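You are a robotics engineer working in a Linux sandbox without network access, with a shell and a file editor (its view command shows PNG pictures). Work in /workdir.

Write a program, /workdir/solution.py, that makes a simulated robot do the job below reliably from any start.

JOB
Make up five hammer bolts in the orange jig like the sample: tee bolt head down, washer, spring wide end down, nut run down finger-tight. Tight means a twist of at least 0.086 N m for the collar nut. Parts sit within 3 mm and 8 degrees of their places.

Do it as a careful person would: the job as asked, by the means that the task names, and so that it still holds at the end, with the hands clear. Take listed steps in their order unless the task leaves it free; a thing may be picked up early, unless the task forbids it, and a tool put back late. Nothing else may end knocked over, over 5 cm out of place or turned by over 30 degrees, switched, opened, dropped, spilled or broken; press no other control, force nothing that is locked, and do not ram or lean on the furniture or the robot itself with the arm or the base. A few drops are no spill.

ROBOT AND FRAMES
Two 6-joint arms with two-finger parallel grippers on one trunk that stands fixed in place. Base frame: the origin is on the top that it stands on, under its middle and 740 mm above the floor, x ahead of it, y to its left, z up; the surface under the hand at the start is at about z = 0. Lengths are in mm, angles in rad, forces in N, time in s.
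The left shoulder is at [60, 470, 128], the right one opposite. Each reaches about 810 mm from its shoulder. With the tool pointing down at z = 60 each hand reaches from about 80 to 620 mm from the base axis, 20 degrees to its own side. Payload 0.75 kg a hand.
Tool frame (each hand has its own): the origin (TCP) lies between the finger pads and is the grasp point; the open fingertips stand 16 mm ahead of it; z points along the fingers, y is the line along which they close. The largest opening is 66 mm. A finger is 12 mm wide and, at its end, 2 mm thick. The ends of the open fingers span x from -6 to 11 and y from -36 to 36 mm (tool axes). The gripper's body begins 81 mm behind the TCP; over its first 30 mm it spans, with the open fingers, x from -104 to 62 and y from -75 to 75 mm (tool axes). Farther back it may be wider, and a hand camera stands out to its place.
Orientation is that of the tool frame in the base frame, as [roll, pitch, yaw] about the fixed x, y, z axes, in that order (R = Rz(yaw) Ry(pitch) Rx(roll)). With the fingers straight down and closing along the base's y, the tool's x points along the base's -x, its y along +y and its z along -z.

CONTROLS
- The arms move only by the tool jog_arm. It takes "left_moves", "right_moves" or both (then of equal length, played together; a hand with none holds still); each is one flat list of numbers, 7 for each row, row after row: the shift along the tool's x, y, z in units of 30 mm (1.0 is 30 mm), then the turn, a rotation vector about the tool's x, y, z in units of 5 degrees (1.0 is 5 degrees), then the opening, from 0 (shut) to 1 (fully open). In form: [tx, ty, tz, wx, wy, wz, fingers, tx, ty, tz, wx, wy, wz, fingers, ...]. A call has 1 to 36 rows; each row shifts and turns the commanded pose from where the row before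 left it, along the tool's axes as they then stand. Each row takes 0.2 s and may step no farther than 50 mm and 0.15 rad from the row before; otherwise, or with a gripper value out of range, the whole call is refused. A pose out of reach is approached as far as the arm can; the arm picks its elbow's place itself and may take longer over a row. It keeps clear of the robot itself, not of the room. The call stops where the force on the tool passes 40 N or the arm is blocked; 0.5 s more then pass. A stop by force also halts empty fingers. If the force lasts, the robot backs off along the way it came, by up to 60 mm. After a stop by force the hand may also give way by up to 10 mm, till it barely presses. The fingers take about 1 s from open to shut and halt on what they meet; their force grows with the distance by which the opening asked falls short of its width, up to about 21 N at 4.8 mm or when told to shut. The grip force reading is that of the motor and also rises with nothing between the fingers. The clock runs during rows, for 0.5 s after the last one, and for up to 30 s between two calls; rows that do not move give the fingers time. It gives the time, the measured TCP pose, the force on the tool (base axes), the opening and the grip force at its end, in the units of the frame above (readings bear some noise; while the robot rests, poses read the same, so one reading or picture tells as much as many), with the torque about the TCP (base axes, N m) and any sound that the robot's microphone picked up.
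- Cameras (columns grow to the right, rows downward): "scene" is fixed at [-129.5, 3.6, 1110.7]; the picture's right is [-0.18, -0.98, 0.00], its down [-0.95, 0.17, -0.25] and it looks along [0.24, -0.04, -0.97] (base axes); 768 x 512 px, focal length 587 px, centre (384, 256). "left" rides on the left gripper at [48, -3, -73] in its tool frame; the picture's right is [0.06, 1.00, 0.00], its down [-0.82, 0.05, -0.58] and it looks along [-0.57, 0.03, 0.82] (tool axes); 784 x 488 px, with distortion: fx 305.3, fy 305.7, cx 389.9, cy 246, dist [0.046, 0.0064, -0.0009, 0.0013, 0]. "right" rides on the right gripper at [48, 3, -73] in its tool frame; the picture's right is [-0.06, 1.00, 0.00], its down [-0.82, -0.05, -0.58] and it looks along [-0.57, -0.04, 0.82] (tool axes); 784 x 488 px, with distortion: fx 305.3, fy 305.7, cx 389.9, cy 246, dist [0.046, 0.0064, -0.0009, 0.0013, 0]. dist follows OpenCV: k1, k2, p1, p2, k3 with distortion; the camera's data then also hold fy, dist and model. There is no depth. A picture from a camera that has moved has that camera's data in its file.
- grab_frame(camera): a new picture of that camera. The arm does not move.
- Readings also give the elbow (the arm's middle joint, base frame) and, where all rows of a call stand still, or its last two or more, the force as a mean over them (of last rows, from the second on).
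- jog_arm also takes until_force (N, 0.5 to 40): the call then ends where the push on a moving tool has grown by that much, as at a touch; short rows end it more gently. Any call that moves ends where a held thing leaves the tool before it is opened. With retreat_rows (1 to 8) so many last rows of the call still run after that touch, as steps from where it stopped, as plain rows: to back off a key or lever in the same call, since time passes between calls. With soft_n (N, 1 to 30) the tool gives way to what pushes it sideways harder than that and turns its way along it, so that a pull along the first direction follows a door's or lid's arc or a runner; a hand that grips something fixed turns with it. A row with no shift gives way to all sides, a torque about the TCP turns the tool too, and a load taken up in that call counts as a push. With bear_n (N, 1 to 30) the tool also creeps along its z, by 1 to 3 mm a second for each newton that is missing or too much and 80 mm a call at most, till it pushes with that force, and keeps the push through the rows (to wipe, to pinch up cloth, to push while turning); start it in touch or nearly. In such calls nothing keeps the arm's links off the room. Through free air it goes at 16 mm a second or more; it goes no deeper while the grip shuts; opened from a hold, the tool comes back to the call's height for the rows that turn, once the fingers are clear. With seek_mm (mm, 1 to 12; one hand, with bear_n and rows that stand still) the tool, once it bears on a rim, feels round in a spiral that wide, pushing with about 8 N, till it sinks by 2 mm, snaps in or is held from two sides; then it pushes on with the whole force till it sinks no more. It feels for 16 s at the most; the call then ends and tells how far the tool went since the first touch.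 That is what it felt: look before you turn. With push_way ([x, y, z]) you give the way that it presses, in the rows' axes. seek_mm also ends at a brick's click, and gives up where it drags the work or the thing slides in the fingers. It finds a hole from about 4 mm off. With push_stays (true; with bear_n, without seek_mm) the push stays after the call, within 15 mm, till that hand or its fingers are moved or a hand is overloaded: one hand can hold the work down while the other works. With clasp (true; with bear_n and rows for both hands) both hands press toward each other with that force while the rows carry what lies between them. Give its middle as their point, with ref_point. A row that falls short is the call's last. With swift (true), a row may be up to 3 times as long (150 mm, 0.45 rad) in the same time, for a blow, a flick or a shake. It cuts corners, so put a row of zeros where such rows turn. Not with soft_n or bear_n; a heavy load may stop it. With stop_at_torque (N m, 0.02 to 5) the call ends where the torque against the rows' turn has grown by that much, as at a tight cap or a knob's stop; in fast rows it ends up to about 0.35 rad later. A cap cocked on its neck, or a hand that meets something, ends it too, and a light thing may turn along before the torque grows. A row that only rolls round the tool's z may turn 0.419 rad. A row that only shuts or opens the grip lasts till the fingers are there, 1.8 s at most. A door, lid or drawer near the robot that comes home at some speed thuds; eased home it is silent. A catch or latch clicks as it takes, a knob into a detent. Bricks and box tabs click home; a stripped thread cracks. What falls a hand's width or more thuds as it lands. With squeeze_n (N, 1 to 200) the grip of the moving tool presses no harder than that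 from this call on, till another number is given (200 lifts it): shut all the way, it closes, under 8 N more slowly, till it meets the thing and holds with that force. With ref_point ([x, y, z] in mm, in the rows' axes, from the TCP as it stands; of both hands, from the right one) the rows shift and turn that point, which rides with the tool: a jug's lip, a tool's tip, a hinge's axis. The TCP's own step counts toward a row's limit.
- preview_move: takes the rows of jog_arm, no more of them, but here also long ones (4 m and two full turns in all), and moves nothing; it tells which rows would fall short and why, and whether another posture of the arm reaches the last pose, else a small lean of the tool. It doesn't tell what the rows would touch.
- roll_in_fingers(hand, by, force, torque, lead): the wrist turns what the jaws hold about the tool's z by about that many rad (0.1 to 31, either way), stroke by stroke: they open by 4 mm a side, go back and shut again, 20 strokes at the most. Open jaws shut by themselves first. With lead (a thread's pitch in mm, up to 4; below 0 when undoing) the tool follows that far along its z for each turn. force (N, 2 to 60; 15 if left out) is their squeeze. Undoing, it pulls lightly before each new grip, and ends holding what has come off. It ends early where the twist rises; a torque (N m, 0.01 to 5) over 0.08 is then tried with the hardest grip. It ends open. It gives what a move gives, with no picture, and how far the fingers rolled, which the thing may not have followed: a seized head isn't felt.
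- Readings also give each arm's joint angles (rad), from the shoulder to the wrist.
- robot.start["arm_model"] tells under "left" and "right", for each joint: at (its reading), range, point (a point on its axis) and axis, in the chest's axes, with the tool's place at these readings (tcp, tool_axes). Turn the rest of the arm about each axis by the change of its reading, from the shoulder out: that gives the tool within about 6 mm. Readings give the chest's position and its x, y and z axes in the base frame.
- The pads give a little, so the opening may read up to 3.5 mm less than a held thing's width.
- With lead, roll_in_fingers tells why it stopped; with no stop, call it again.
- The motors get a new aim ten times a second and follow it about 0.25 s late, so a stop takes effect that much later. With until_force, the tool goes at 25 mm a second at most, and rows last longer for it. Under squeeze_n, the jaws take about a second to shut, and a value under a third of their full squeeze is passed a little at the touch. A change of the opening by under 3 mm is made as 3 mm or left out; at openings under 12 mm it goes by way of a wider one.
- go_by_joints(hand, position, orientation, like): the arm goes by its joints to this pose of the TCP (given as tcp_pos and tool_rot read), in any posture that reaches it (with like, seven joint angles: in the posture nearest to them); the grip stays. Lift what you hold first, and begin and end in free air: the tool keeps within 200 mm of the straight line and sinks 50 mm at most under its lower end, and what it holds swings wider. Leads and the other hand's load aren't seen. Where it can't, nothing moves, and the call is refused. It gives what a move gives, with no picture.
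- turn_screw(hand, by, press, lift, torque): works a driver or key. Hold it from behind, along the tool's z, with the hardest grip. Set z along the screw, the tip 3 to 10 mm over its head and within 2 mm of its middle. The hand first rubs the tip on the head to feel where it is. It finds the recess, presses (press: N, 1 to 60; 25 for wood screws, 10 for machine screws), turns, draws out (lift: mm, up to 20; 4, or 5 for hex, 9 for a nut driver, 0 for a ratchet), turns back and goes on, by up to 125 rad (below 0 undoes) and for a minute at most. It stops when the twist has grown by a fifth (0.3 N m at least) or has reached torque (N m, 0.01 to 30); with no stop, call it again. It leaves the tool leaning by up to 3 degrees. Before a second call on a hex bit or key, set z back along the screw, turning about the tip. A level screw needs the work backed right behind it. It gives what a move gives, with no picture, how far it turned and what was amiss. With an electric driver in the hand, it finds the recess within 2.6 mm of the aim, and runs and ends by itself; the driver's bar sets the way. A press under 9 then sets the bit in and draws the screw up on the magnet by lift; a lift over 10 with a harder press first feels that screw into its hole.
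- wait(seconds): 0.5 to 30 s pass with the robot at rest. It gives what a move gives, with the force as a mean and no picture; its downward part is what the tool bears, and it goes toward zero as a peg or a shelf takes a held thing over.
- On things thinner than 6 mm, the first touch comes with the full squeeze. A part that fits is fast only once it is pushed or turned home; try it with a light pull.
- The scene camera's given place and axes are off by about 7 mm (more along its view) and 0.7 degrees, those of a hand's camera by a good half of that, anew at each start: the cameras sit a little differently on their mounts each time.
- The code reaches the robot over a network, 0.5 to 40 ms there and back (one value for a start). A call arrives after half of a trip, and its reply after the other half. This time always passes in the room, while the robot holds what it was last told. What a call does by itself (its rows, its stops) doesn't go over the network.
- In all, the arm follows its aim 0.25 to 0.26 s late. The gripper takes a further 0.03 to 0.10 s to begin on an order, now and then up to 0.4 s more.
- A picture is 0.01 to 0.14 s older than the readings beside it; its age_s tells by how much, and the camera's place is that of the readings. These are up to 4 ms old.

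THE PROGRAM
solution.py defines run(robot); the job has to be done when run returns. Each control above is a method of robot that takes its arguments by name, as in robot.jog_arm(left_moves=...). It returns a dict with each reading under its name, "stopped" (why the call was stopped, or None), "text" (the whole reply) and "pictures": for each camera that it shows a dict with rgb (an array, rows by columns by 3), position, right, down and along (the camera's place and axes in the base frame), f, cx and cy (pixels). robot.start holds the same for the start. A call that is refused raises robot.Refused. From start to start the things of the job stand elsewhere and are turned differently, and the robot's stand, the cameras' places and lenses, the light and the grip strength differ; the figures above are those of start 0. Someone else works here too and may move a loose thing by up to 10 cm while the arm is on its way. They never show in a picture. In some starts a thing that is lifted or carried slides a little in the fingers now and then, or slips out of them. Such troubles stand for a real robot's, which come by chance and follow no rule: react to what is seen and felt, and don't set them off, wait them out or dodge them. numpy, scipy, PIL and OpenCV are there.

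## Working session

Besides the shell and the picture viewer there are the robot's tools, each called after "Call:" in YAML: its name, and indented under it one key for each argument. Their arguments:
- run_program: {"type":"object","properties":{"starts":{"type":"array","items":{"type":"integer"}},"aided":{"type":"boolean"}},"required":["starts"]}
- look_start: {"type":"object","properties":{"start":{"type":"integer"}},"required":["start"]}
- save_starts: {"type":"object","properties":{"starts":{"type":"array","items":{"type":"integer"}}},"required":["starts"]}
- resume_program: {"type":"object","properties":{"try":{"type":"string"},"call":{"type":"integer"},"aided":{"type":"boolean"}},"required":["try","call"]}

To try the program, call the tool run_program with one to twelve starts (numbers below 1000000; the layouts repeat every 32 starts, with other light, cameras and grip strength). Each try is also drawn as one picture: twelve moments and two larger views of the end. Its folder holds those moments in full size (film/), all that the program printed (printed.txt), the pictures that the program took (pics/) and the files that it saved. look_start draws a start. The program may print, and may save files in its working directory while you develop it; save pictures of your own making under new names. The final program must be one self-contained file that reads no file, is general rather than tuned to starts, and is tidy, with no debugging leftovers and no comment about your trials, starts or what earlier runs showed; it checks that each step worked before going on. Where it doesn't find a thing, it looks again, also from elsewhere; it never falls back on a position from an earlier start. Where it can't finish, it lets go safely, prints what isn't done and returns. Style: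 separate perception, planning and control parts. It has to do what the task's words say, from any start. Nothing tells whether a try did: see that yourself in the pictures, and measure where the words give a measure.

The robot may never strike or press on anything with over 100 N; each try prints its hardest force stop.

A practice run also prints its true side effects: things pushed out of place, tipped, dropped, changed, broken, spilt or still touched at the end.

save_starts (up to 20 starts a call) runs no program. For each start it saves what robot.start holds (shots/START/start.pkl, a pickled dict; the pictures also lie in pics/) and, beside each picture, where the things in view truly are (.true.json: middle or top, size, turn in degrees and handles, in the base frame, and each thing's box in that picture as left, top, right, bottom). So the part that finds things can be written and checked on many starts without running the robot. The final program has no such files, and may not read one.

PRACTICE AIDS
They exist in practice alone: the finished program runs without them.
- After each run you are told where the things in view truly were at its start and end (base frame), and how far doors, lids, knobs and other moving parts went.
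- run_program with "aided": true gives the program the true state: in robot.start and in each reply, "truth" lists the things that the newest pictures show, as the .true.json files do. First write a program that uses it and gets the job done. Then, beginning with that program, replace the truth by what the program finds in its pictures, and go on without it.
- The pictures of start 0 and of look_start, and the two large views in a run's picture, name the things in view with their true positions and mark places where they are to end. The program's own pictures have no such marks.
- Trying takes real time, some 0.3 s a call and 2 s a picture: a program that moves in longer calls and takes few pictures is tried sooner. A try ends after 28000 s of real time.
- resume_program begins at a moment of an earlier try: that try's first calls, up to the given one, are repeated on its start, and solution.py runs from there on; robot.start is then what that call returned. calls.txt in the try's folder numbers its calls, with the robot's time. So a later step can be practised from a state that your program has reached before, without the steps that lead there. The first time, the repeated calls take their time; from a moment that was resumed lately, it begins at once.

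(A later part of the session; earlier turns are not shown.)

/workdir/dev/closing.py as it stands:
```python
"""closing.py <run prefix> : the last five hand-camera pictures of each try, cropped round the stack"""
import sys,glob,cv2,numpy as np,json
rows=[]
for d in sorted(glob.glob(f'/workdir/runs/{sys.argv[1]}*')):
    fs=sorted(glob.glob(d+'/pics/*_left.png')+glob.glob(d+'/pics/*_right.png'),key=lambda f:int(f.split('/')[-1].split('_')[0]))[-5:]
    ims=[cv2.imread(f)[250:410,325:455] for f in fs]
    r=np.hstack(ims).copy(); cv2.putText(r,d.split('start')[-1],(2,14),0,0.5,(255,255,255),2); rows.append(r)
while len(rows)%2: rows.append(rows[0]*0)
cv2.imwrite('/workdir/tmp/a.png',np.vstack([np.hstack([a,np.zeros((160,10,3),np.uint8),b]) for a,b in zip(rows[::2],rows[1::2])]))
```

Call:
run_program:
  starts: [240,241,242,243,244,245,246,247,248,249]

```text
start 240: the program ran to its end; ended at 2032 s after 1183 calls; force stops 0; side effects: none; picture: runs/032_start240/film.png
truly, at the start (base frame, mm): tee bolt middle [215.0, 345.0, 32.0], turned -90.0 degrees; wide washer middle [350.0, 345.0, 20.0], turned -90.0 degrees; cone spring middle [134.0, -180.0, 12.0], turned -112.0 degrees; tee bolt middle [215.0, 285.0, 32.0], turned -90.0 degrees; wide washer middle [350.0, 285.0, 20.0], turned -90.0 degrees; cone spring middle [156.0, -331.0, 12.0], turned -16.0 degrees; tee bolt middle [148.0, 111.0, 26.0], turned 38.0 degrees; wide washer middle [350.0, 225.0, 20.0], turned -90.0 degrees; cone spring middle [98.0, -297.0, 12.0], turned 25.0 degrees; tee bolt middle [275.0, 315.0, 32.0], turned -90.0 degrees; wide washer middle [410.0, 315.0, 20.0], turned -90.0 degrees; cone spring middle [247.0, -221.0, 12.0], turned 137.0 degrees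; tee bolt middle [275.0, 255.0, 32.0], turned -90.0 degrees; wide washer middle [410.0, 255.0, 20.0], turned -90.0 degrees; cone spring middle [232.0, -280.0, 12.0], turned 163.0 degrees; collar nut middle [449.0, -164.0, 7.0], turned 89.0 degrees
truly, at the end (base frame, mm): tee bolt middle [310.0, 108.0, 40.0], turned -93.0 degrees; wide washer middle [311.0, 43.0, 27.0], turned -136.0 degrees; cone spring middle [310.0, 108.0, 40.0], turned -98.0 degrees; tee bolt middle [310.0, -20.0, 40.0], turned -93.0 degrees; wide washer middle [310.0, 109.0, 27.0], turned -108.0 degrees; cone spring middle [311.0, -148.0, 40.0], turned -12.0 degrees; tee bolt middle [310.0, -148.0, 40.0], turned 87.0 degrees; wide washer middle [310.0, -83.0, 27.0], turned -135.0 degrees; cone spring middle [310.0, -20.0, 40.0], turned 14.0 degrees; tee bolt middle [310.0, 44.0, 40.0], turned -93.0 degrees; wide washer middle [310.0, -20.0, 27.0], turned -134.0 degrees; cone spring middle [310.0, 43.0, 40.0], turned 143.0 degrees; tee bolt middle [310.0, -83.0, 40.0], turned -93.0 degrees; wide washer middle [310.0, -148.0, 27.0], turned -175.0 degrees; cone spring middle [309.0, -84.0, 40.0], turned -177.0 degrees; collar nut middle [310.0, 108.0, 58.0], turned 104.0 degrees
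All five hammer bolts are made up.

start 241: the program ran to its end; ended at 2051 s after 1172 calls; force stops 0; side effects: none; picture: runs/032_start241/film.png
truly, at the start (base frame, mm): tee bolt middle [215.0, 345.0, 32.0], turned -90.0 degrees; wide washer middle [350.0, 345.0, 20.0], turned -90.0 degrees; cone spring middle [198.0, -192.0, 12.0], turned -113.0 degrees; tee bolt middle [215.0, 285.0, 32.0], turned -90.0 degrees; wide washer middle [350.0, 285.0, 20.0], turned -90.0 degrees; cone spring middle [104.0, -230.0, 12.0], turned -45.0 degrees; tee bolt middle [215.0, 113.0, 26.0], turned 102.0 degrees; wide washer middle [350.0, 225.0, 20.0], turned -90.0 degrees; cone spring middle [330.0, -428.0, 12.0], turned 69.0 degrees; tee bolt middle [68.0, 302.0, 26.0], turned -125.0 degrees; wide washer middle [410.0, 315.0, 20.0], turned -90.0 degrees; cone spring middle [267.0, -254.0, 12.0], turned 135.0 degrees; tee bolt middle [275.0, 255.0, 32.0], turned -90.0 degrees; wide washer middle [410.0, 255.0, 20.0], turned -90.0 degrees; cone spring middle [408.0, -223.0, 12.0], turned 152.0 degrees; collar nut middle [421.0, -146.0, 7.0], turned 57.0 degrees
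truly, at the end (base frame, mm): tee bolt middle [310.0, 108.0, 40.0], turned -93.0 degrees; wide washer middle [310.0, 44.0, 27.0], turned -139.0 degrees; cone spring middle [310.0, -22.0, 40.0], turned -133.0 degrees; tee bolt middle [310.0, -20.0, 40.0], turned -93.0 degrees; wide washer middle [309.0, 108.0, 27.0], turned -130.0 degrees; cone spring middle [309.0, -148.0, 40.0], turned -78.0 degrees; tee bolt middle [310.0, -83.0, 40.0], turned -93.0 degrees; wide washer middle [310.0, -148.0, 27.0], turned -82.0 degrees; cone spring middle [310.0, -84.0, 40.0], turned 130.0 degrees; tee bolt middle [310.0, -148.0, 40.0], turned -93.0 degrees; wide washer middle [310.0, -20.0, 27.0], turned -124.0 degrees; cone spring middle [310.0, 108.0, 40.0], turned 105.0 degrees; tee bolt middle [310.0, 44.0, 40.0], turned -93.0 degrees; wide washer middle [311.0, -83.0, 27.0], turned -137.0 degrees; cone spring middle [310.0, 44.0, 40.0], turned -170.0 degrees; collar nut middle [310.0, -83.0, 58.0], turned 45.0 degrees
All five hammer bolts are made up.

start 242: the program ran to its end; ended at 2024 s after 1187 calls; force stops 0; side effects: none; picture: runs/032_start242/film.png
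truly, at the start (base frame, mm): tee bolt middle [165.0, 345.0, 32.0], turned -90.0 degrees; wide washer middle [300.0, 345.0, 20.0], turned -90.0 degrees; cone spring middle [32.0, -226.0, 12.0], turned -55.0 degrees; tee bolt middle [165.0, 285.0, 32.0], turned -90.0 degrees; wide washer middle [300.0, 285.0, 20.0], turned -90.0 degrees; cone spring middle [144.0, -299.0, 12.0], turned -31.0 degrees; tee bolt middle [204.0, 140.0, 26.0], turned -142.0 degrees; wide washer middle [300.0, 225.0, 20.0], turned -90.0 degrees; tee bolt middle [64.0, 257.0, 26.0], turned 118.0 degrees; wide washer middle [360.0, 315.0, 20.0], turned -90.0 degrees; cone spring middle [116.0, -229.0, 12.0], turned 129.0 degrees; tee bolt middle [225.0, 255.0, 32.0], turned -90.0 degrees; wide washer middle [360.0, 255.0, 20.0], turned -90.0 degrees; cone spring middle [136.0, -360.0, 12.0], turned 177.0 degrees; collar nut middle [283.0, -225.0, 7.0], turned 108.0 degrees; collar nut middle [285.0, -317.0, 7.0], turned 138.0 degrees
truly, at the end (base frame, mm): tee bolt middle [260.0, -148.0, 40.0], turned -93.0 degrees; wide washer middle [260.0, 108.0, 27.0], turned -113.0 degrees; cone spring middle [259.0, -147.0, 40.0], turned -92.0 degrees; tee bolt middle [260.0, 45.0, 40.0], turned -93.0 degrees; wide washer middle [260.0, 45.0, 27.0], turned -114.0 degrees; cone spring middle [261.0, -84.0, 40.0], turned -22.0 degrees; tee bolt middle [260.0, -83.0, 40.0], turned -93.0 degrees; wide washer middle [260.0, -21.0, 27.0], turned -137.0 degrees; cone spring middle [260.0, 107.0, 40.0], turned -145.0 degrees; tee bolt middle [260.0, 108.0, 40.0], turned 87.0 degrees; wide washer middle [260.0, -148.0, 27.0], turned 130.0 degrees; cone spring middle [260.0, -22.0, 40.0], turned 103.0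 degrees; tee bolt middle [260.0, -20.0, 40.0], turned -93.0 degrees; wide washer middle [260.0, -83.0, 27.0], turned -165.0 degrees; cone spring middle [260.0, 45.0, 40.0], turned 78.0 degrees; collar nut middle [260.0, -20.0, 58.0], turned 102.0 degrees
All five hammer bolts are made up.

start 243: the program ran to its end; ended at 2645 s after 1440 calls; force stops 0; side effects: none; picture: runs/032_start243/film.png
truly, at the start (base frame, mm): tee bolt middle [215.0, 345.0, 32.0], turned -90.0 degrees; wide washer middle [350.0, 345.0, 20.0], turned -90.0 degrees; tee bolt middle [215.0, 285.0, 32.0], turned -90.0 degrees; wide washer middle [350.0, 285.0, 20.0], turned -90.0 degrees; cone spring middle [334.0, -357.0, 12.0], turned -10.0 degrees; tee bolt middle [87.0, 147.0, 26.0], turned 113.0 degrees; wide washer middle [350.0, 225.0, 20.0], turned -90.0 degrees; tee bolt middle [275.0, 315.0, 32.0], turned -90.0 degrees; wide washer middle [410.0, 315.0, 20.0], turned -90.0 degrees; cone spring middle [344.0, -292.0, 12.0], turned 152.0 degrees; tee bolt middle [275.0, 255.0, 32.0], turned -90.0 degrees; wide washer middle [410.0, 255.0, 20.0], turned -90.0 degrees; cone spring middle [283.0, -269.0, 12.0], turned 168.0 degrees; collar nut middle [463.0, -182.0, 7.0], turned 80.0 degrees; collar nut middle [448.0, -312.0, 7.0], turned 95.0 degrees; collar nut middle [367.0, -412.0, 7.0], turned 99.0 degrees
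truly, at the end (base frame, mm): tee bolt middle [310.0, 108.0, 40.0], turned -93.0 degrees; wide washer middle [310.0, 44.0, 27.0], turned -122.0 degrees; cone spring middle [310.0, -148.0, 40.0], turned -121.0 degrees; tee bolt middle [310.0, -148.0, 40.0], turned -93.0 degrees; wide washer middle [310.0, 108.0, 27.0], turned -128.0 degrees; cone spring middle [309.0, 43.0, 40.0], turned 29.0 degrees; tee bolt middle [310.0, -84.0, 40.0], turned 87.0 degrees; wide washer middle [310.0, -148.0, 27.0], turned -150.0 degrees; tee bolt middle [310.0, -20.0, 40.0], turned -93.0 degrees; wide washer middle [310.0, -20.0, 27.0], turned -125.0 degrees; cone spring middle [310.0, 109.0, 40.0], turned -158.0 degrees; tee bolt middle [310.0, 44.0, 40.0], turned -93.0 degrees; cone spring middle [310.0, -20.0, 40.0], turned -169.0 degrees; collar nut middle [310.0, 108.0, 58.0], turned -76.0 degrees; collar nut middle [310.0, -84.0, 58.0], turned 108.0 degrees; collar nut middle [310.0, 44.0, 58.0], turned 46.0 degrees
Setback: a bolt slipped out of the fingers.
Setback: a bolt slipped out of the fingers.
Setback: a bolt slipped out of the fingers.
Setback: a bolt slipped out of the fingers.
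Setback: a bolt slipped out of the fingers.
Setback: the washer has gone from between the fingers.
All five hammer bolts are made up.

start 244: the program ran to its end; ended at 2051 s after 1204 calls; force stops 0; side effects: none; picture: runs/032_start244/film.png
truly, at the start (base frame, mm): tee bolt middle [215.0, 345.0, 32.0], turned -90.0 degrees; wide washer middle [350.0, 345.0, 20.0], turned -90.0 degrees; cone spring middle [122.0, -149.0, 12.0], turned -82.0 degrees; tee bolt middle [215.0, 285.0, 32.0], turned -90.0 degrees; wide washer middle [350.0, 285.0, 20.0], turned -90.0 degrees; cone spring middle [234.0, -208.0, 12.0], turned -33.0 degrees; tee bolt middle [85.0, 191.0, 26.0], turned -9.0 degrees; wide washer middle [350.0, 225.0, 20.0], turned -90.0 degrees; cone spring middle [187.0, -391.0, 12.0], turned 64.0 degrees; tee bolt middle [275.0, 315.0, 32.0], turned -90.0 degrees; wide washer middle [410.0, 315.0, 20.0], turned -90.0 degrees; cone spring middle [253.0, -276.0, 12.0], turned 88.0 degrees; tee bolt middle [275.0, 255.0, 32.0], turned -90.0 degrees; wide washer middle [410.0, 255.0, 20.0], turned -90.0 degrees; cone spring middle [361.0, -341.0, 12.0], turned 165.0 degrees; collar nut middle [414.0, -182.0, 7.0], turned -73.0 degrees
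truly, at the end (base frame, mm): tee bolt middle [310.0, 108.0, 40.0], turned -93.0 degrees; wide washer middle [310.0, 43.0, 27.0], turned -142.0 degrees; cone spring middle [310.0, 108.0, 40.0], turned -114.0 degrees; tee bolt middle [310.0, 44.0, 40.0], turned -93.0 degrees; wide washer middle [310.0, 108.0, 27.0], turned -131.0 degrees; cone spring middle [310.0, -20.0, 40.0], turned -47.0 degrees; tee bolt middle [310.0, -20.0, 40.0], turned -93.0 degrees; wide washer middle [311.0, -147.0, 27.0], turned -136.0 degrees; cone spring middle [309.0, -84.0, 40.0], turned 84.0 degrees; tee bolt middle [310.0, -84.0, 40.0], turned -93.0 degrees; wide washer middle [309.0, -20.0, 27.0], turned -140.0 degrees; cone spring middle [310.0, -148.0, 40.0], turned 99.0 degrees; tee bolt middle [310.0, -147.0, 40.0], turned -93.0 degrees; wide washer middle [310.0, -84.0, 27.0], turned -126.0 degrees; cone spring middle [310.0, 44.0, 40.0], turned -157.0 degrees; collar nut middle [310.0, -20.0, 58.0], turned -75.0 degrees
Setback: the nut has gone from between the fingers.
All five hammer bolts are made up.

start 245: the program ran to its end; ended at 2052 s after 1177 calls; force stops 0; side effects: none; picture: runs/032_start245/film.png
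truly, at the start (base frame, mm): tee bolt middle [215.0, 445.0, 32.0], turned -90.0 degrees; wide washer middle [350.0, 445.0, 20.0], turned -90.0 degrees; cone spring middle [193.0, -49.0, 12.0], turned -124.0 degrees; tee bolt middle [215.0, 385.0, 32.0], turned -90.0 degrees; wide washer middle [350.0, 385.0, 20.0], turned -90.0 degrees; cone spring middle [248.0, -119.0, 12.0], turned -50.0 degrees; tee bolt middle [215.0, 325.0, 32.0], turned -90.0 degrees; wide washer middle [350.0, 325.0, 20.0], turned -90.0 degrees; tee bolt middle [275.0, 415.0, 32.0], turned -90.0 degrees; wide washer middle [410.0, 415.0, 20.0], turned -90.0 degrees; cone spring middle [144.0, -133.0, 12.0], turned 115.0 degrees; tee bolt middle [275.0, 355.0, 32.0], turned -90.0 degrees; wide washer middle [410.0, 355.0, 20.0], turned -90.0 degrees; collar nut middle [378.0, -94.0, 7.0], turned 79.0 degrees; collar nut middle [345.0, -202.0, 7.0], turned 128.0 degrees; collar nut middle [481.0, -212.0, 7.0], turned 132.0 degrees
truly, at the end (base frame, mm): tee bolt middle [310.0, -48.0, 40.0], turned -93.0 degrees; wide washer middle [310.0, 208.0, 27.0], turned -137.0 degrees; cone spring middle [310.0, 208.0, 40.0], turned -120.0 degrees; tee bolt middle [310.0, 208.0, 40.0], turned -93.0 degrees; wide washer middle [310.0, 80.0, 27.0], turned -141.0 degrees; cone spring middle [310.0, 82.0, 40.0], turned -29.0 degrees; tee bolt middle [310.0, 80.0, 40.0], turned -93.0 degrees; wide washer middle [309.0, 143.0, 27.0], turned -130.0 degrees; cone spring middle [310.0, -48.0, 40.0], turned 49.0 degrees; tee bolt middle [310.0, 144.0, 40.0], turned -93.0 degrees; wide washer middle [310.0, 15.0, 27.0], turned 133.0 degrees; cone spring middle [310.0, 144.0, 40.0], turned 130.0 degrees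; tee bolt middle [310.0, 15.0, 40.0], turned -93.0 degrees; wide washer middle [310.0, -48.0, 27.0], turned -137.0 degrees; cone spring middle [311.0, 15.0, 40.0], turned -162.0 degrees; collar nut middle [310.0, 208.0, 58.0], turned 105.0 degrees
Setback: no spring is in sight and in reach.
All five hammer bolts are made up.

start 246: the program ran to its end; ended at 2280 s after 1261 calls; force stops 0; side effects: none; picture: runs/032_start246/film.png
truly, at the start (base frame, mm): tee bolt middle [215.0, 345.0, 32.0], turned -90.0 degrees; wide washer middle [350.0, 345.0, 20.0], turned -90.0 degrees; cone spring middle [167.0, -147.0, 12.0], turned -56.0 degrees; tee bolt middle [215.0, 285.0, 32.0], turned -90.0 degrees; wide washer middle [350.0, 285.0, 20.0], turned -90.0 degrees; cone spring middle [159.0, -207.0, 12.0], turned 5.0 degrees; tee bolt middle [215.0, 225.0, 32.0], turned -90.0 degrees; wide washer middle [350.0, 225.0, 20.0], turned -90.0 degrees; cone spring middle [204.0, -345.0, 12.0], turned 13.0 degrees; tee bolt middle [275.0, 315.0, 32.0], turned -90.0 degrees; wide washer middle [410.0, 315.0, 20.0], turned -90.0 degrees; cone spring middle [344.0, -253.0, 12.0], turned 112.0 degrees; tee bolt middle [150.0, 194.0, 6.0], turned 128.0 degrees; wide washer middle [410.0, 255.0, 20.0], turned -90.0 degrees; cone spring middle [309.0, -327.0, 12.0], turned -158.0 degrees; collar nut middle [418.0, -210.0, 7.0], turned 73.0 degrees
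truly, at the end (base frame, mm): tee bolt middle [310.0, 108.0, 40.0], turned -93.0 degrees; wide washer middle [310.0, 45.0, 27.0], turned -139.0 degrees; cone spring middle [310.0, 107.0, 40.0], turned -16.0 degrees; tee bolt middle [310.0, 44.0, 40.0], turned -93.0 degrees; wide washer middle [310.0, 108.0, 27.0], turned -129.0 degrees; cone spring middle [310.0, -20.0, 40.0], turned 10.0 degrees; tee bolt middle [310.0, -84.0, 40.0], turned -92.0 degrees; wide washer middle [310.0, -147.0, 27.0], turned 161.0 degrees; cone spring middle [309.0, -148.0, 40.0], turned 32.0 degrees; tee bolt middle [310.0, -19.0, 40.0], turned -93.0 degrees; wide washer middle [309.0, -85.0, 27.0], turned -165.0 degrees; cone spring middle [310.0, -85.0, 40.0], turned 143.0 degrees; tee bolt middle [310.0, -148.0, 40.0], turned 88.0 degrees; wide washer middle [310.0, -19.0, 27.0], turned -105.0 degrees; cone spring middle [309.0, 44.0, 40.0], turned -104.0 degrees; collar nut middle [310.0, -148.0, 58.0], turned 105.0 degrees
Setback: a bolt slipped out of the fingers.
Setback: a washer slipped out of the fingers.
All five hammer bolts are made up.

start 247: the program ran to its end; ended at 2011 s after 1115 calls; force stops 0; side effects: none; picture: runs/032_start247/film.png
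truly, at the start (base frame, mm): tee bolt middle [98.0, 338.0, 26.0], turned 45.0 degrees; wide washer middle [300.0, 395.0, 20.0], turned -90.0 degrees; cone spring middle [170.0, -106.0, 12.0], turned -88.0 degrees; tee bolt middle [165.0, 335.0, 32.0], turned -90.0 degrees; wide washer middle [300.0, 335.0, 20.0], turned -90.0 degrees; cone spring middle [78.0, -260.0, 12.0], turned -56.0 degrees; tee bolt middle [165.0, 275.0, 32.0], turned -90.0 degrees; wide washer middle [300.0, 275.0, 20.0], turned -90.0 degrees; cone spring middle [105.0, -330.0, 12.0], turned 45.0 degrees; tee bolt middle [225.0, 365.0, 32.0], turned -90.0 degrees; wide washer middle [360.0, 365.0, 20.0], turned -90.0 degrees; cone spring middle [197.0, -224.0, 12.0], turned 149.0 degrees; tee bolt middle [225.0, 305.0, 32.0], turned -90.0 degrees; wide washer middle [360.0, 305.0, 20.0], turned -90.0 degrees; cone spring middle [273.0, -321.0, 12.0], turned 175.0 degrees; collar nut middle [297.0, -210.0, 7.0], turned -6.0 degrees
truly, at the end (base frame, mm): tee bolt middle [260.0, -98.0, 40.0], turned -93.0 degrees; wide washer middle [260.0, 158.0, 27.0], turned -125.0 degrees; cone spring middle [259.0, 159.0, 40.0], turned -68.0 degrees; tee bolt middle [260.0, -34.0, 40.0], turned -92.0 degrees; wide washer middle [260.0, 94.0, 27.0], turned -130.0 degrees; cone spring middle [260.0, -35.0, 40.0], turned -90.0 degrees; tee bolt middle [260.0, 158.0, 40.0], turned -93.0 degrees; wide washer middle [260.0, 30.0, 27.0], turned -113.0 degrees; cone spring middle [260.0, -98.0, 40.0], turned 23.0 degrees; tee bolt middle [260.0, 93.0, 40.0], turned -93.0 degrees; wide washer middle [260.0, -35.0, 27.0], turned -132.0 degrees; cone spring middle [260.0, 30.0, 40.0], turned 144.0 degrees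; tee bolt middle [260.0, 31.0, 40.0], turned -93.0 degrees; wide washer middle [260.0, -97.0, 27.0], turned -135.0 degrees; cone spring middle [260.0, 94.0, 40.0], turned -160.0 degrees; collar nut middle [260.0, -34.0, 58.0], turned -15.0 degrees
Setback: the hand does not get down to a bolt.
Setback: the nut has gone from between the fingers.
All five hammer bolts are made up.

start 248: the program ran to its end; ended at 2098 s after 1197 calls; force stops 0; side effects: none; picture: runs/032_start248/film.png
truly, at the start (base frame, mm): tee bolt middle [215.0, 445.0, 32.0], turned -90.0 degrees; wide washer middle [350.0, 445.0, 20.0], turned -90.0 degrees; cone spring middle [329.0, -224.0, 12.0], turned -91.0 degrees; tee bolt middle [215.0, 385.0, 32.0], turned -90.0 degrees; wide washer middle [350.0, 385.0, 20.0], turned -90.0 degrees; cone spring middle [114.0, -127.0, 12.0], turned -46.0 degrees; tee bolt middle [100.0, 219.0, 26.0], turned 34.0 degrees; wide washer middle [350.0, 325.0, 20.0], turned -90.0 degrees; cone spring middle [167.0, -291.0, 12.0], turned 53.0 degrees; tee bolt middle [275.0, 415.0, 32.0], turned -90.0 degrees; wide washer middle [410.0, 415.0, 20.0], turned -90.0 degrees; cone spring middle [218.0, -150.0, 12.0], turned 92.0 degrees; tee bolt middle [275.0, 355.0, 32.0], turned -90.0 degrees; wide washer middle [410.0, 355.0, 20.0], turned -90.0 degrees; cone spring middle [241.0, -273.0, 12.0], turned 155.0 degrees; collar nut middle [444.0, -101.0, 7.0], turned 83.0 degrees
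truly, at the end (base frame, mm): tee bolt middle [310.0, 80.0, 40.0], turned -93.0 degrees; wide washer middle [310.0, 208.0, 27.0], turned -146.0 degrees; cone spring middle [310.0, 144.0, 40.0], turned -78.0 degrees; tee bolt middle [310.0, 209.0, 40.0], turned -93.0 degrees; wide washer middle [310.0, 143.0, 27.0], turned -137.0 degrees; cone spring middle [310.0, 207.0, 40.0], turned -25.0 degrees; tee bolt middle [310.0, -48.0, 40.0], turned -93.0 degrees; wide washer middle [310.0, 80.0, 27.0], turned -135.0 degrees; cone spring middle [310.0, -47.0, 40.0], turned 67.0 degrees; tee bolt middle [310.0, 16.0, 40.0], turned -93.0 degrees; wide washer middle [310.0, 16.0, 27.0], turned -47.0 degrees; cone spring middle [311.0, 17.0, 40.0], turned 79.0 degrees; tee bolt middle [310.0, 144.0, 40.0], turned -93.0 degrees; wide washer middle [310.0, -47.0, 27.0], turned 13.0 degrees; cone spring middle [310.0, 79.0, 40.0], turned -166.0 degrees; collar nut middle [310.0, 209.0, 58.0], turned 160.0 degrees
All five hammer bolts are made up.

start 249: the program ran to its end; ended at 2022 s after 1159 calls; force stops 0; side effects: none; picture: runs/032_start249/film.png
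truly, at the start (base frame, mm): tee bolt middle [165.0, 345.0, 32.0], turned -90.0 degrees; wide washer middle [300.0, 345.0, 20.0], turned -90.0 degrees; cone spring middle [103.0, -216.0, 12.0], turned -104.0 degrees; tee bolt middle [165.0, 285.0, 32.0], turned -90.0 degrees; wide washer middle [300.0, 285.0, 20.0], turned -90.0 degrees; tee bolt middle [102.0, 76.0, 26.0], turned 143.0 degrees; wide washer middle [300.0, 225.0, 20.0], turned -90.0 degrees; cone spring middle [288.0, -317.0, 12.0], turned 59.0 degrees; tee bolt middle [96.0, 336.0, 26.0], turned 130.0 degrees; wide washer middle [360.0, 315.0, 20.0], turned -90.0 degrees; cone spring middle [208.0, -293.0, 12.0], turned 134.0 degrees; tee bolt middle [225.0, 255.0, 32.0], turned -90.0 degrees; wide washer middle [360.0, 255.0, 20.0], turned -90.0 degrees; cone spring middle [202.0, -391.0, 12.0], turned -170.0 degrees; collar nut middle [317.0, -234.0, 7.0], turned 61.0 degrees; collar nut middle [390.0, -313.0, 7.0], turned 142.0 degrees
truly, at the end (base frame, mm): tee bolt middle [260.0, -84.0, 40.0], turned -93.0 degrees; wide washer middle [260.0, 44.0, 27.0], turned -124.0 degrees; cone spring middle [260.0, 43.0, 40.0], turned -140.0 degrees; tee bolt middle [260.0, 108.0, 40.0], turned -93.0 degrees; wide washer middle [261.0, 108.0, 27.0], turned -105.0 degrees; cone spring middle [259.0, -147.0, 40.0], turned -68.0 degrees; tee bolt middle [260.0, -19.0, 40.0], turned 87.0 degrees; wide washer middle [260.0, -20.0, 27.0], turned -113.0 degrees; cone spring middle [260.0, 108.0, 40.0], turned 105.0 degrees; tee bolt middle [260.0, -148.0, 40.0], turned 87.0 degrees; wide washer middle [260.0, -84.0, 27.0], turned -168.0 degrees; cone spring middle [261.0, -84.0, 40.0], turned 149.0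 degrees; tee bolt middle [260.0, 44.0, 40.0], turned -92.0 degrees; wide washer middle [260.0, -148.0, 27.0], turned 125.0 degrees; cone spring middle [260.0, -20.0, 40.0], turned -143.0 degrees; collar nut middle [260.0, -84.0, 58.0], turned 47.0 degrees
Setback: the washer has gone from between the fingers.
All five hammer bolts are made up.
```

```bash
cd /workdir && python3 dev/closing.py 032; grep -n "slipped out of the fingers" -B32 -A8 solution.py | head -150
```

```text
1705-        return self.model.tool(self.joints)
1706-
1707-    @property
1708-    def wrist(self):
1709-        """The last joint's angle, counted clockwise as seen from the arm."""
1710-        return self.joints[5] * np.sign(self.chain.axes[5] @ self.chain.tool[:3, 2])
1711-
1712-    @property
1713-    def gap(self):
1714-        return self.read("gripper_width")
1715-
1716-    @property
1717-    def twist(self):
1718-        """The torque against a clockwise roll of the hand, with the wrist's friction."""
1719-        return -np.dot(self.read("torque"), self.read_pose[:3, 2])
1720-
1721-    def friction(self, joints):
1722-        """How far the joints sag from their aim at rest, and how far either side of that they stick."""
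1723-        reach = length((self.chain.pose(joints)[:3, 3] - self.chain.shoulder)[:2])
1724-        sag = np.array([0.3, 0.046 * reach, 7.0, -0.6, -0.3, 0.0]) * 1e-3
1725-        return sag + self.trim, np.array([2.6, 5 + 0.031 * reach, 7.0, 1.2, 3.1, 3.6]) * 1e-3
1726-
1727-    def aim_for(self, joints):
1728-        """The commanded pose that holds the arm at these joint angles."""
1729-        return self.chain.pose(joints - self.friction(joints)[0])
1730-
1731-    def distance(self, pose):
1732-        return length(pose[:3, 3] - self.pose[:3, 3])
1733-
1734-    def check_grip(self):
1735-        if self.held and (self.gap < 0.6 * self.grip_gap or "left the tool" in (self.reading["stopped"] or "")):
1736-            name, self.held = self.held.kind.name, None
1737:            raise Lost(f"a {name} slipped out of the fingers", carry(self.pose, FINGERTIP * Z))
1738-
1739-    def look(self):
1740-        """A picture, placed in the world, with the joints and the tool's pose at that moment."""
1741-        view = View(self.robot.grab_frame(camera=self.side)["pictures"][self.side])
1742-        view.joints = self.joints
1743-        view.free = past_fingers(view, self.model.seat, self.gap)
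1744-        if self.gains is None:
1745-            self.gains = np.float32(white_balance(view))
```

View /workdir/tmp/a.png

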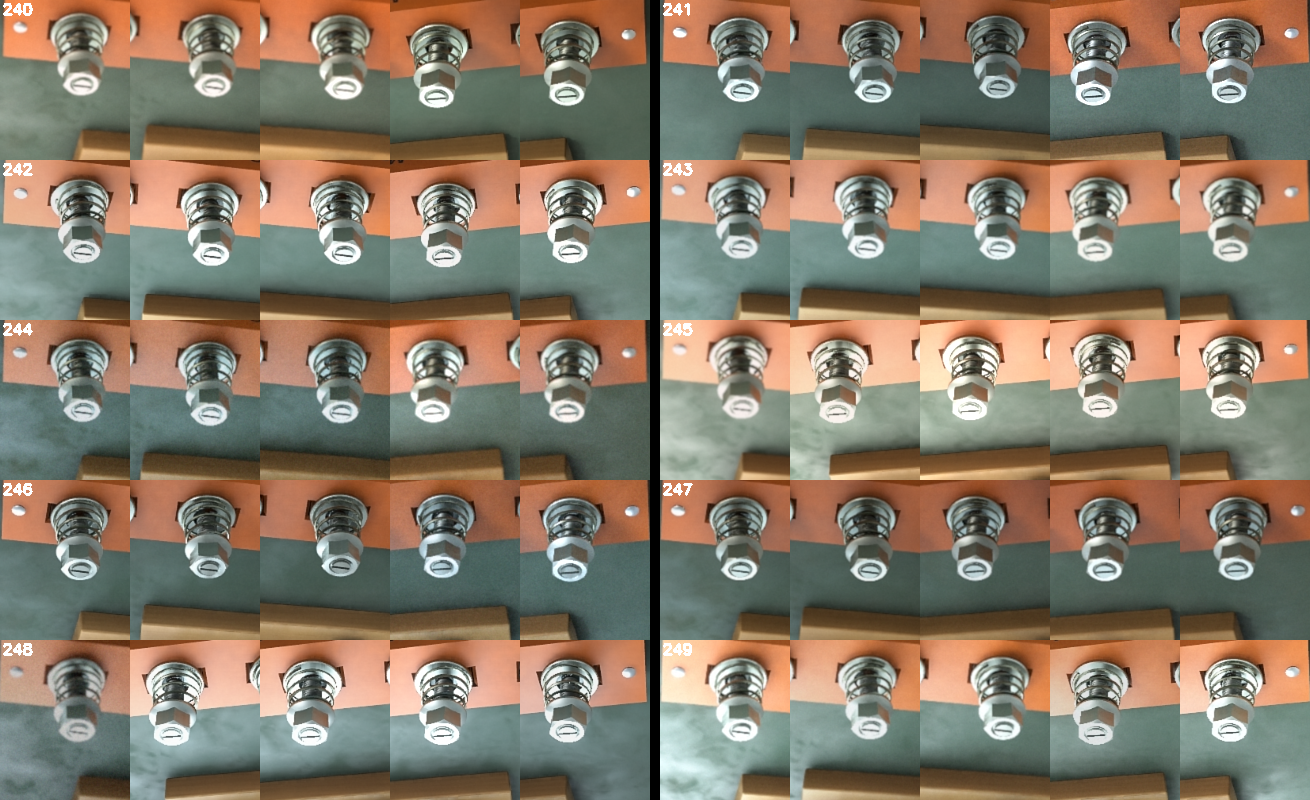

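View /workdir/runs/032_start243/film.png

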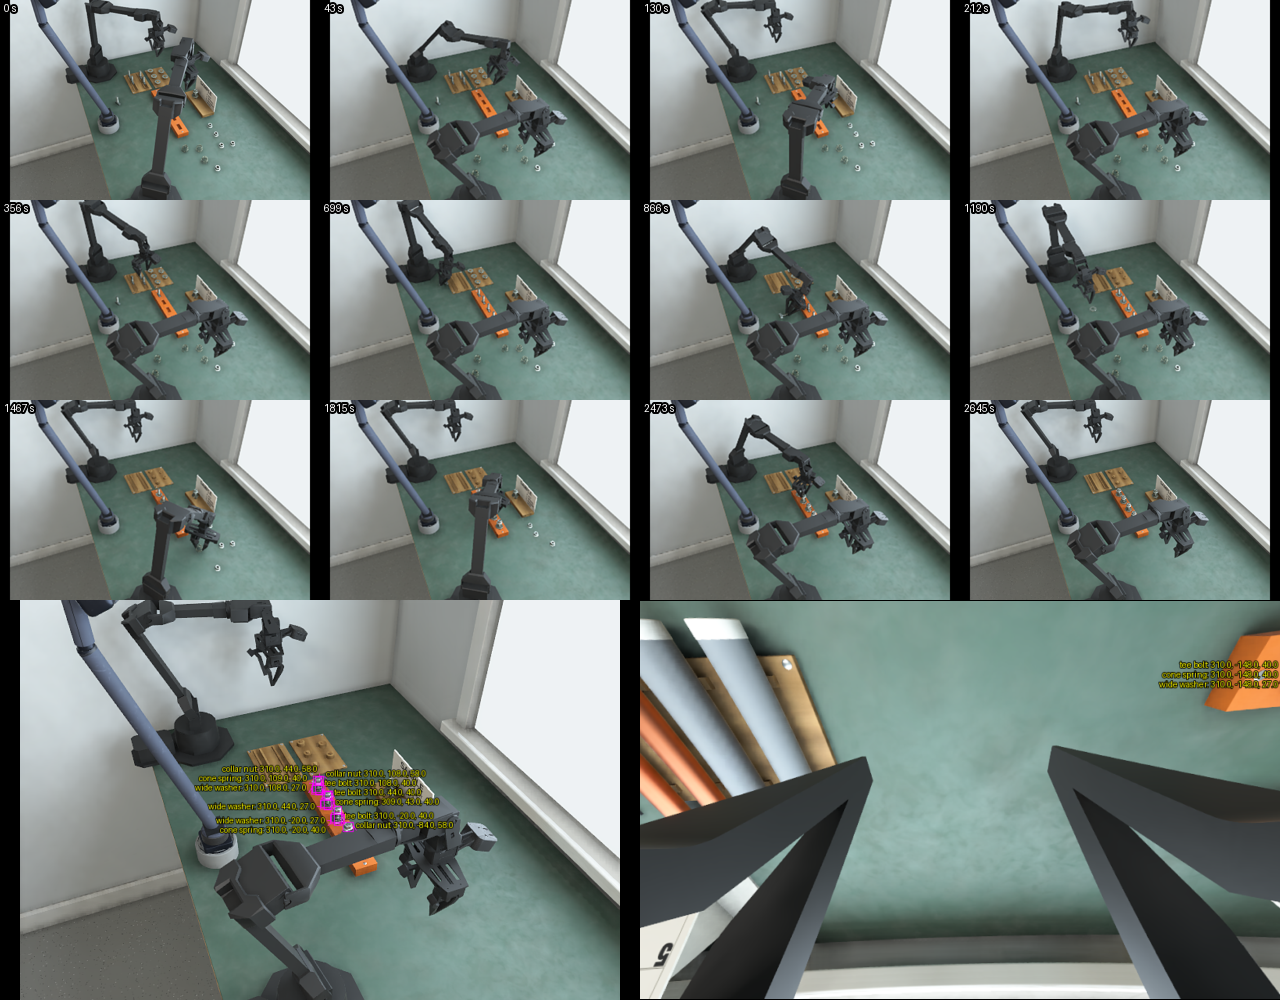

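```bash
cd /workdir && d=runs/032_start243; ls $d/pics | grep png | wc -l; ls $d/pics | head -8; awk '$2>380 && $2<900' $d/calls.txt | awk '{printf "%s:%s:%s ", $1,$2,substr($4,1,4)}' | fold -w 220 | head -40
```

```text
270
000_left.json
000_left.png
000_right.json
000_right.png
000_scene.json
000_scene.png
007_scene.json
007_scene.png
206:381.8:jog_ 207:382.7:jog_ 208:383.9:jog_ 209:383.9:grab 210:385.8:jog_ 211:386.6:go_b 212:392.6:jog_ 213:392.6:grab 214:397.7:jog_ 215:398.9:jog_ 216:398.9:grab 217:400.2:jog_ 218:401.3:jog_ 219:403.5:jog_ 220:404.6:
jog_ 221:406.1:jog_ 222:406.9:go_b 223:413.8:jog_ 224:413.9:grab 225:414.6:go_b 226:419.8:jog_ 227:419.8:grab 228:420.6:go_b 229:425.7:jog_ 230:425.7:grab 231:426.5:go_b 232:430.4:jog_ 233:430.4:grab 234:447.2:go_b 235:4
53.7:jog_ 236:453.8:grab 237:458.0:jog_ 238:459.1:jog_ 239:460.3:jog_ 240:460.3:grab 241:461.7:jog_ 242:464.3:jog_ 243:465.0:go_b 244:471.2:jog_ 245:473.2:jog_ 246:473.3:grab 247:474.8:jog_ 248:475.9:jog_ 249:477.0:jog_ 
250:478.1:jog_ 251:479.3:jog_ 252:480.4:jog_ 253:481.5:jog_ 254:484.0:jog_ 255:484.9:jog_ 256:486.4:jog_ 257:486.4:grab 258:488.4:jog_ 259:489.6:go_b 260:496.1:jog_ 261:496.1:grab 262:500.6:jog_ 263:501.8:jog_ 264:502.9:
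jog_ 265:504.0:jog_ 266:505.1:jog_ 267:506.2:jog_ 268:507.4:jog_ 269:507.5:grab 270:508.8:jog_ 271:510.1:jog_ 272:512.8:jog_ 273:513.5:go_b 274:519.2:jog_ 275:521.2:jog_ 276:521.2:grab 277:522.8:jog_ 278:523.9:jog_ 279:5
25.0:jog_ 280:527.6:jog_ 281:528.5:jog_ 282:529.7:jog_ 283:529.7:grab 284:531.8:jog_ 285:535.6:prev 286:535.6:prev 287:536.4:go_b 288:541.9:jog_ 289:542.0:grab 290:546.0:jog_ 291:547.1:jog_ 292:548.2:jog_ 293:549.4:jog_ 
294:549.4:grab 295:550.8:jog_ 296:553.2:jog_ 297:554.4:jog_ 298:555.9:jog_ 299:556.6:go_b 300:562.0:jog_ 301:562.0:grab 302:562.7:go_b 303:567.9:jog_ 304:567.9:grab 305:568.7:go_b 306:574.0:jog_ 307:574.1:grab 308:574.8:
go_b 309:578.8:jog_ 310:578.8:grab 311:595.8:prev 312:596.6:go_b 313:604.7:jog_ 314:612.4:jog_ 315:617.6:jog_ 316:617.6:grab 317:622.8:jog_ 318:623.9:jog_ 319:625.0:jog_ 320:625.0:grab 321:626.1:jog_ 322:627.4:jog_ 323:6
30.2:jog_ 324:631.3:jog_ 325:632.8:jog_ 326:633.5:go_b 327:641.9:jog_ 328:643.3:jog_ 329:643.3:grab 330:644.0:go_b 331:649.6:jog_ 332:649.6:grab 333:650.4:go_b 334:655.9:jog_ 335:656.0:grab 336:656.7:go_b 337:660.6:jog_ 
338:660.7:grab 339:682.7:prev 340:683.4:go_b 341:691.3:jog_ 342:694.4:jog_ 343:694.4:grab 344:699.5:jog_ 345:700.6:jog_ 346:700.6:grab 347:701.9:jog_ 348:702.8:jog_ 349:703.9:jog_ 350:706.6:jog_ 351:707.4:go_b 352:715.2:
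jog_ 353:717.1:jog_ 354:719.4:jog_ 355:719.5:grab 356:722.0:jog_ 357:722.9:jog_ 358:724.1:jog_ 359:726.8:jog_ 360:727.5:go_b 361:737.5:jog_ 362:743.6:jog_ 363:743.6:grab 364:744.4:go_b 365:751.8:jog_ 366:751.8:grab 367:7
52.5:go_b 368:757.5:jog_ 369:757.5:grab 370:758.3:go_b 371:762.2:jog_ 372:762.2:grab 373:777.3:go_b 374:783.3:jog_ 375:783.3:grab 376:789.1:jog_ 377:790.2:jog_ 378:791.4:jog_ 379:792.5:jog_ 380:792.5:grab 381:793.8:jog_ 
382:794.7:jog_ 383:795.8:jog_ 384:798.6:jog_ 385:799.7:jog_ 386:801.2:jog_ 387:802.0:go_b 388:810.4:jog_ 389:816.5:jog_ 390:816.5:grab 391:817.3:go_b 392:822.3:jog_ 393:822.3:grab 394:823.0:go_b 395:828.0:jog_ 396:828.0:
grab 397:828.8:go_b 398:832.7:jog_ 399:832.7:grab 400:850.8:go_b 401:856.0:jog_ 402:856.0:grab 403:861.8:jog_ 404:862.9:jog_ 405:864.0:jog_ 406:865.1:jog_ 407:865.2:grab 408:866.5:jog_ 409:867.4:jog_ 410:868.5:jog_ 411:8
71.2:jog_ 412:872.0:go_b 413:879.8:jog_ 414:882.5:jog_ 415:885.1:jog_ 416:885.1:grab 417:887.6:jog_ 418:888.5:jog_ 419:889.6:jog_ 420:891.7:jog_ 421:891.8:grab 422:895.4:go_b 
```

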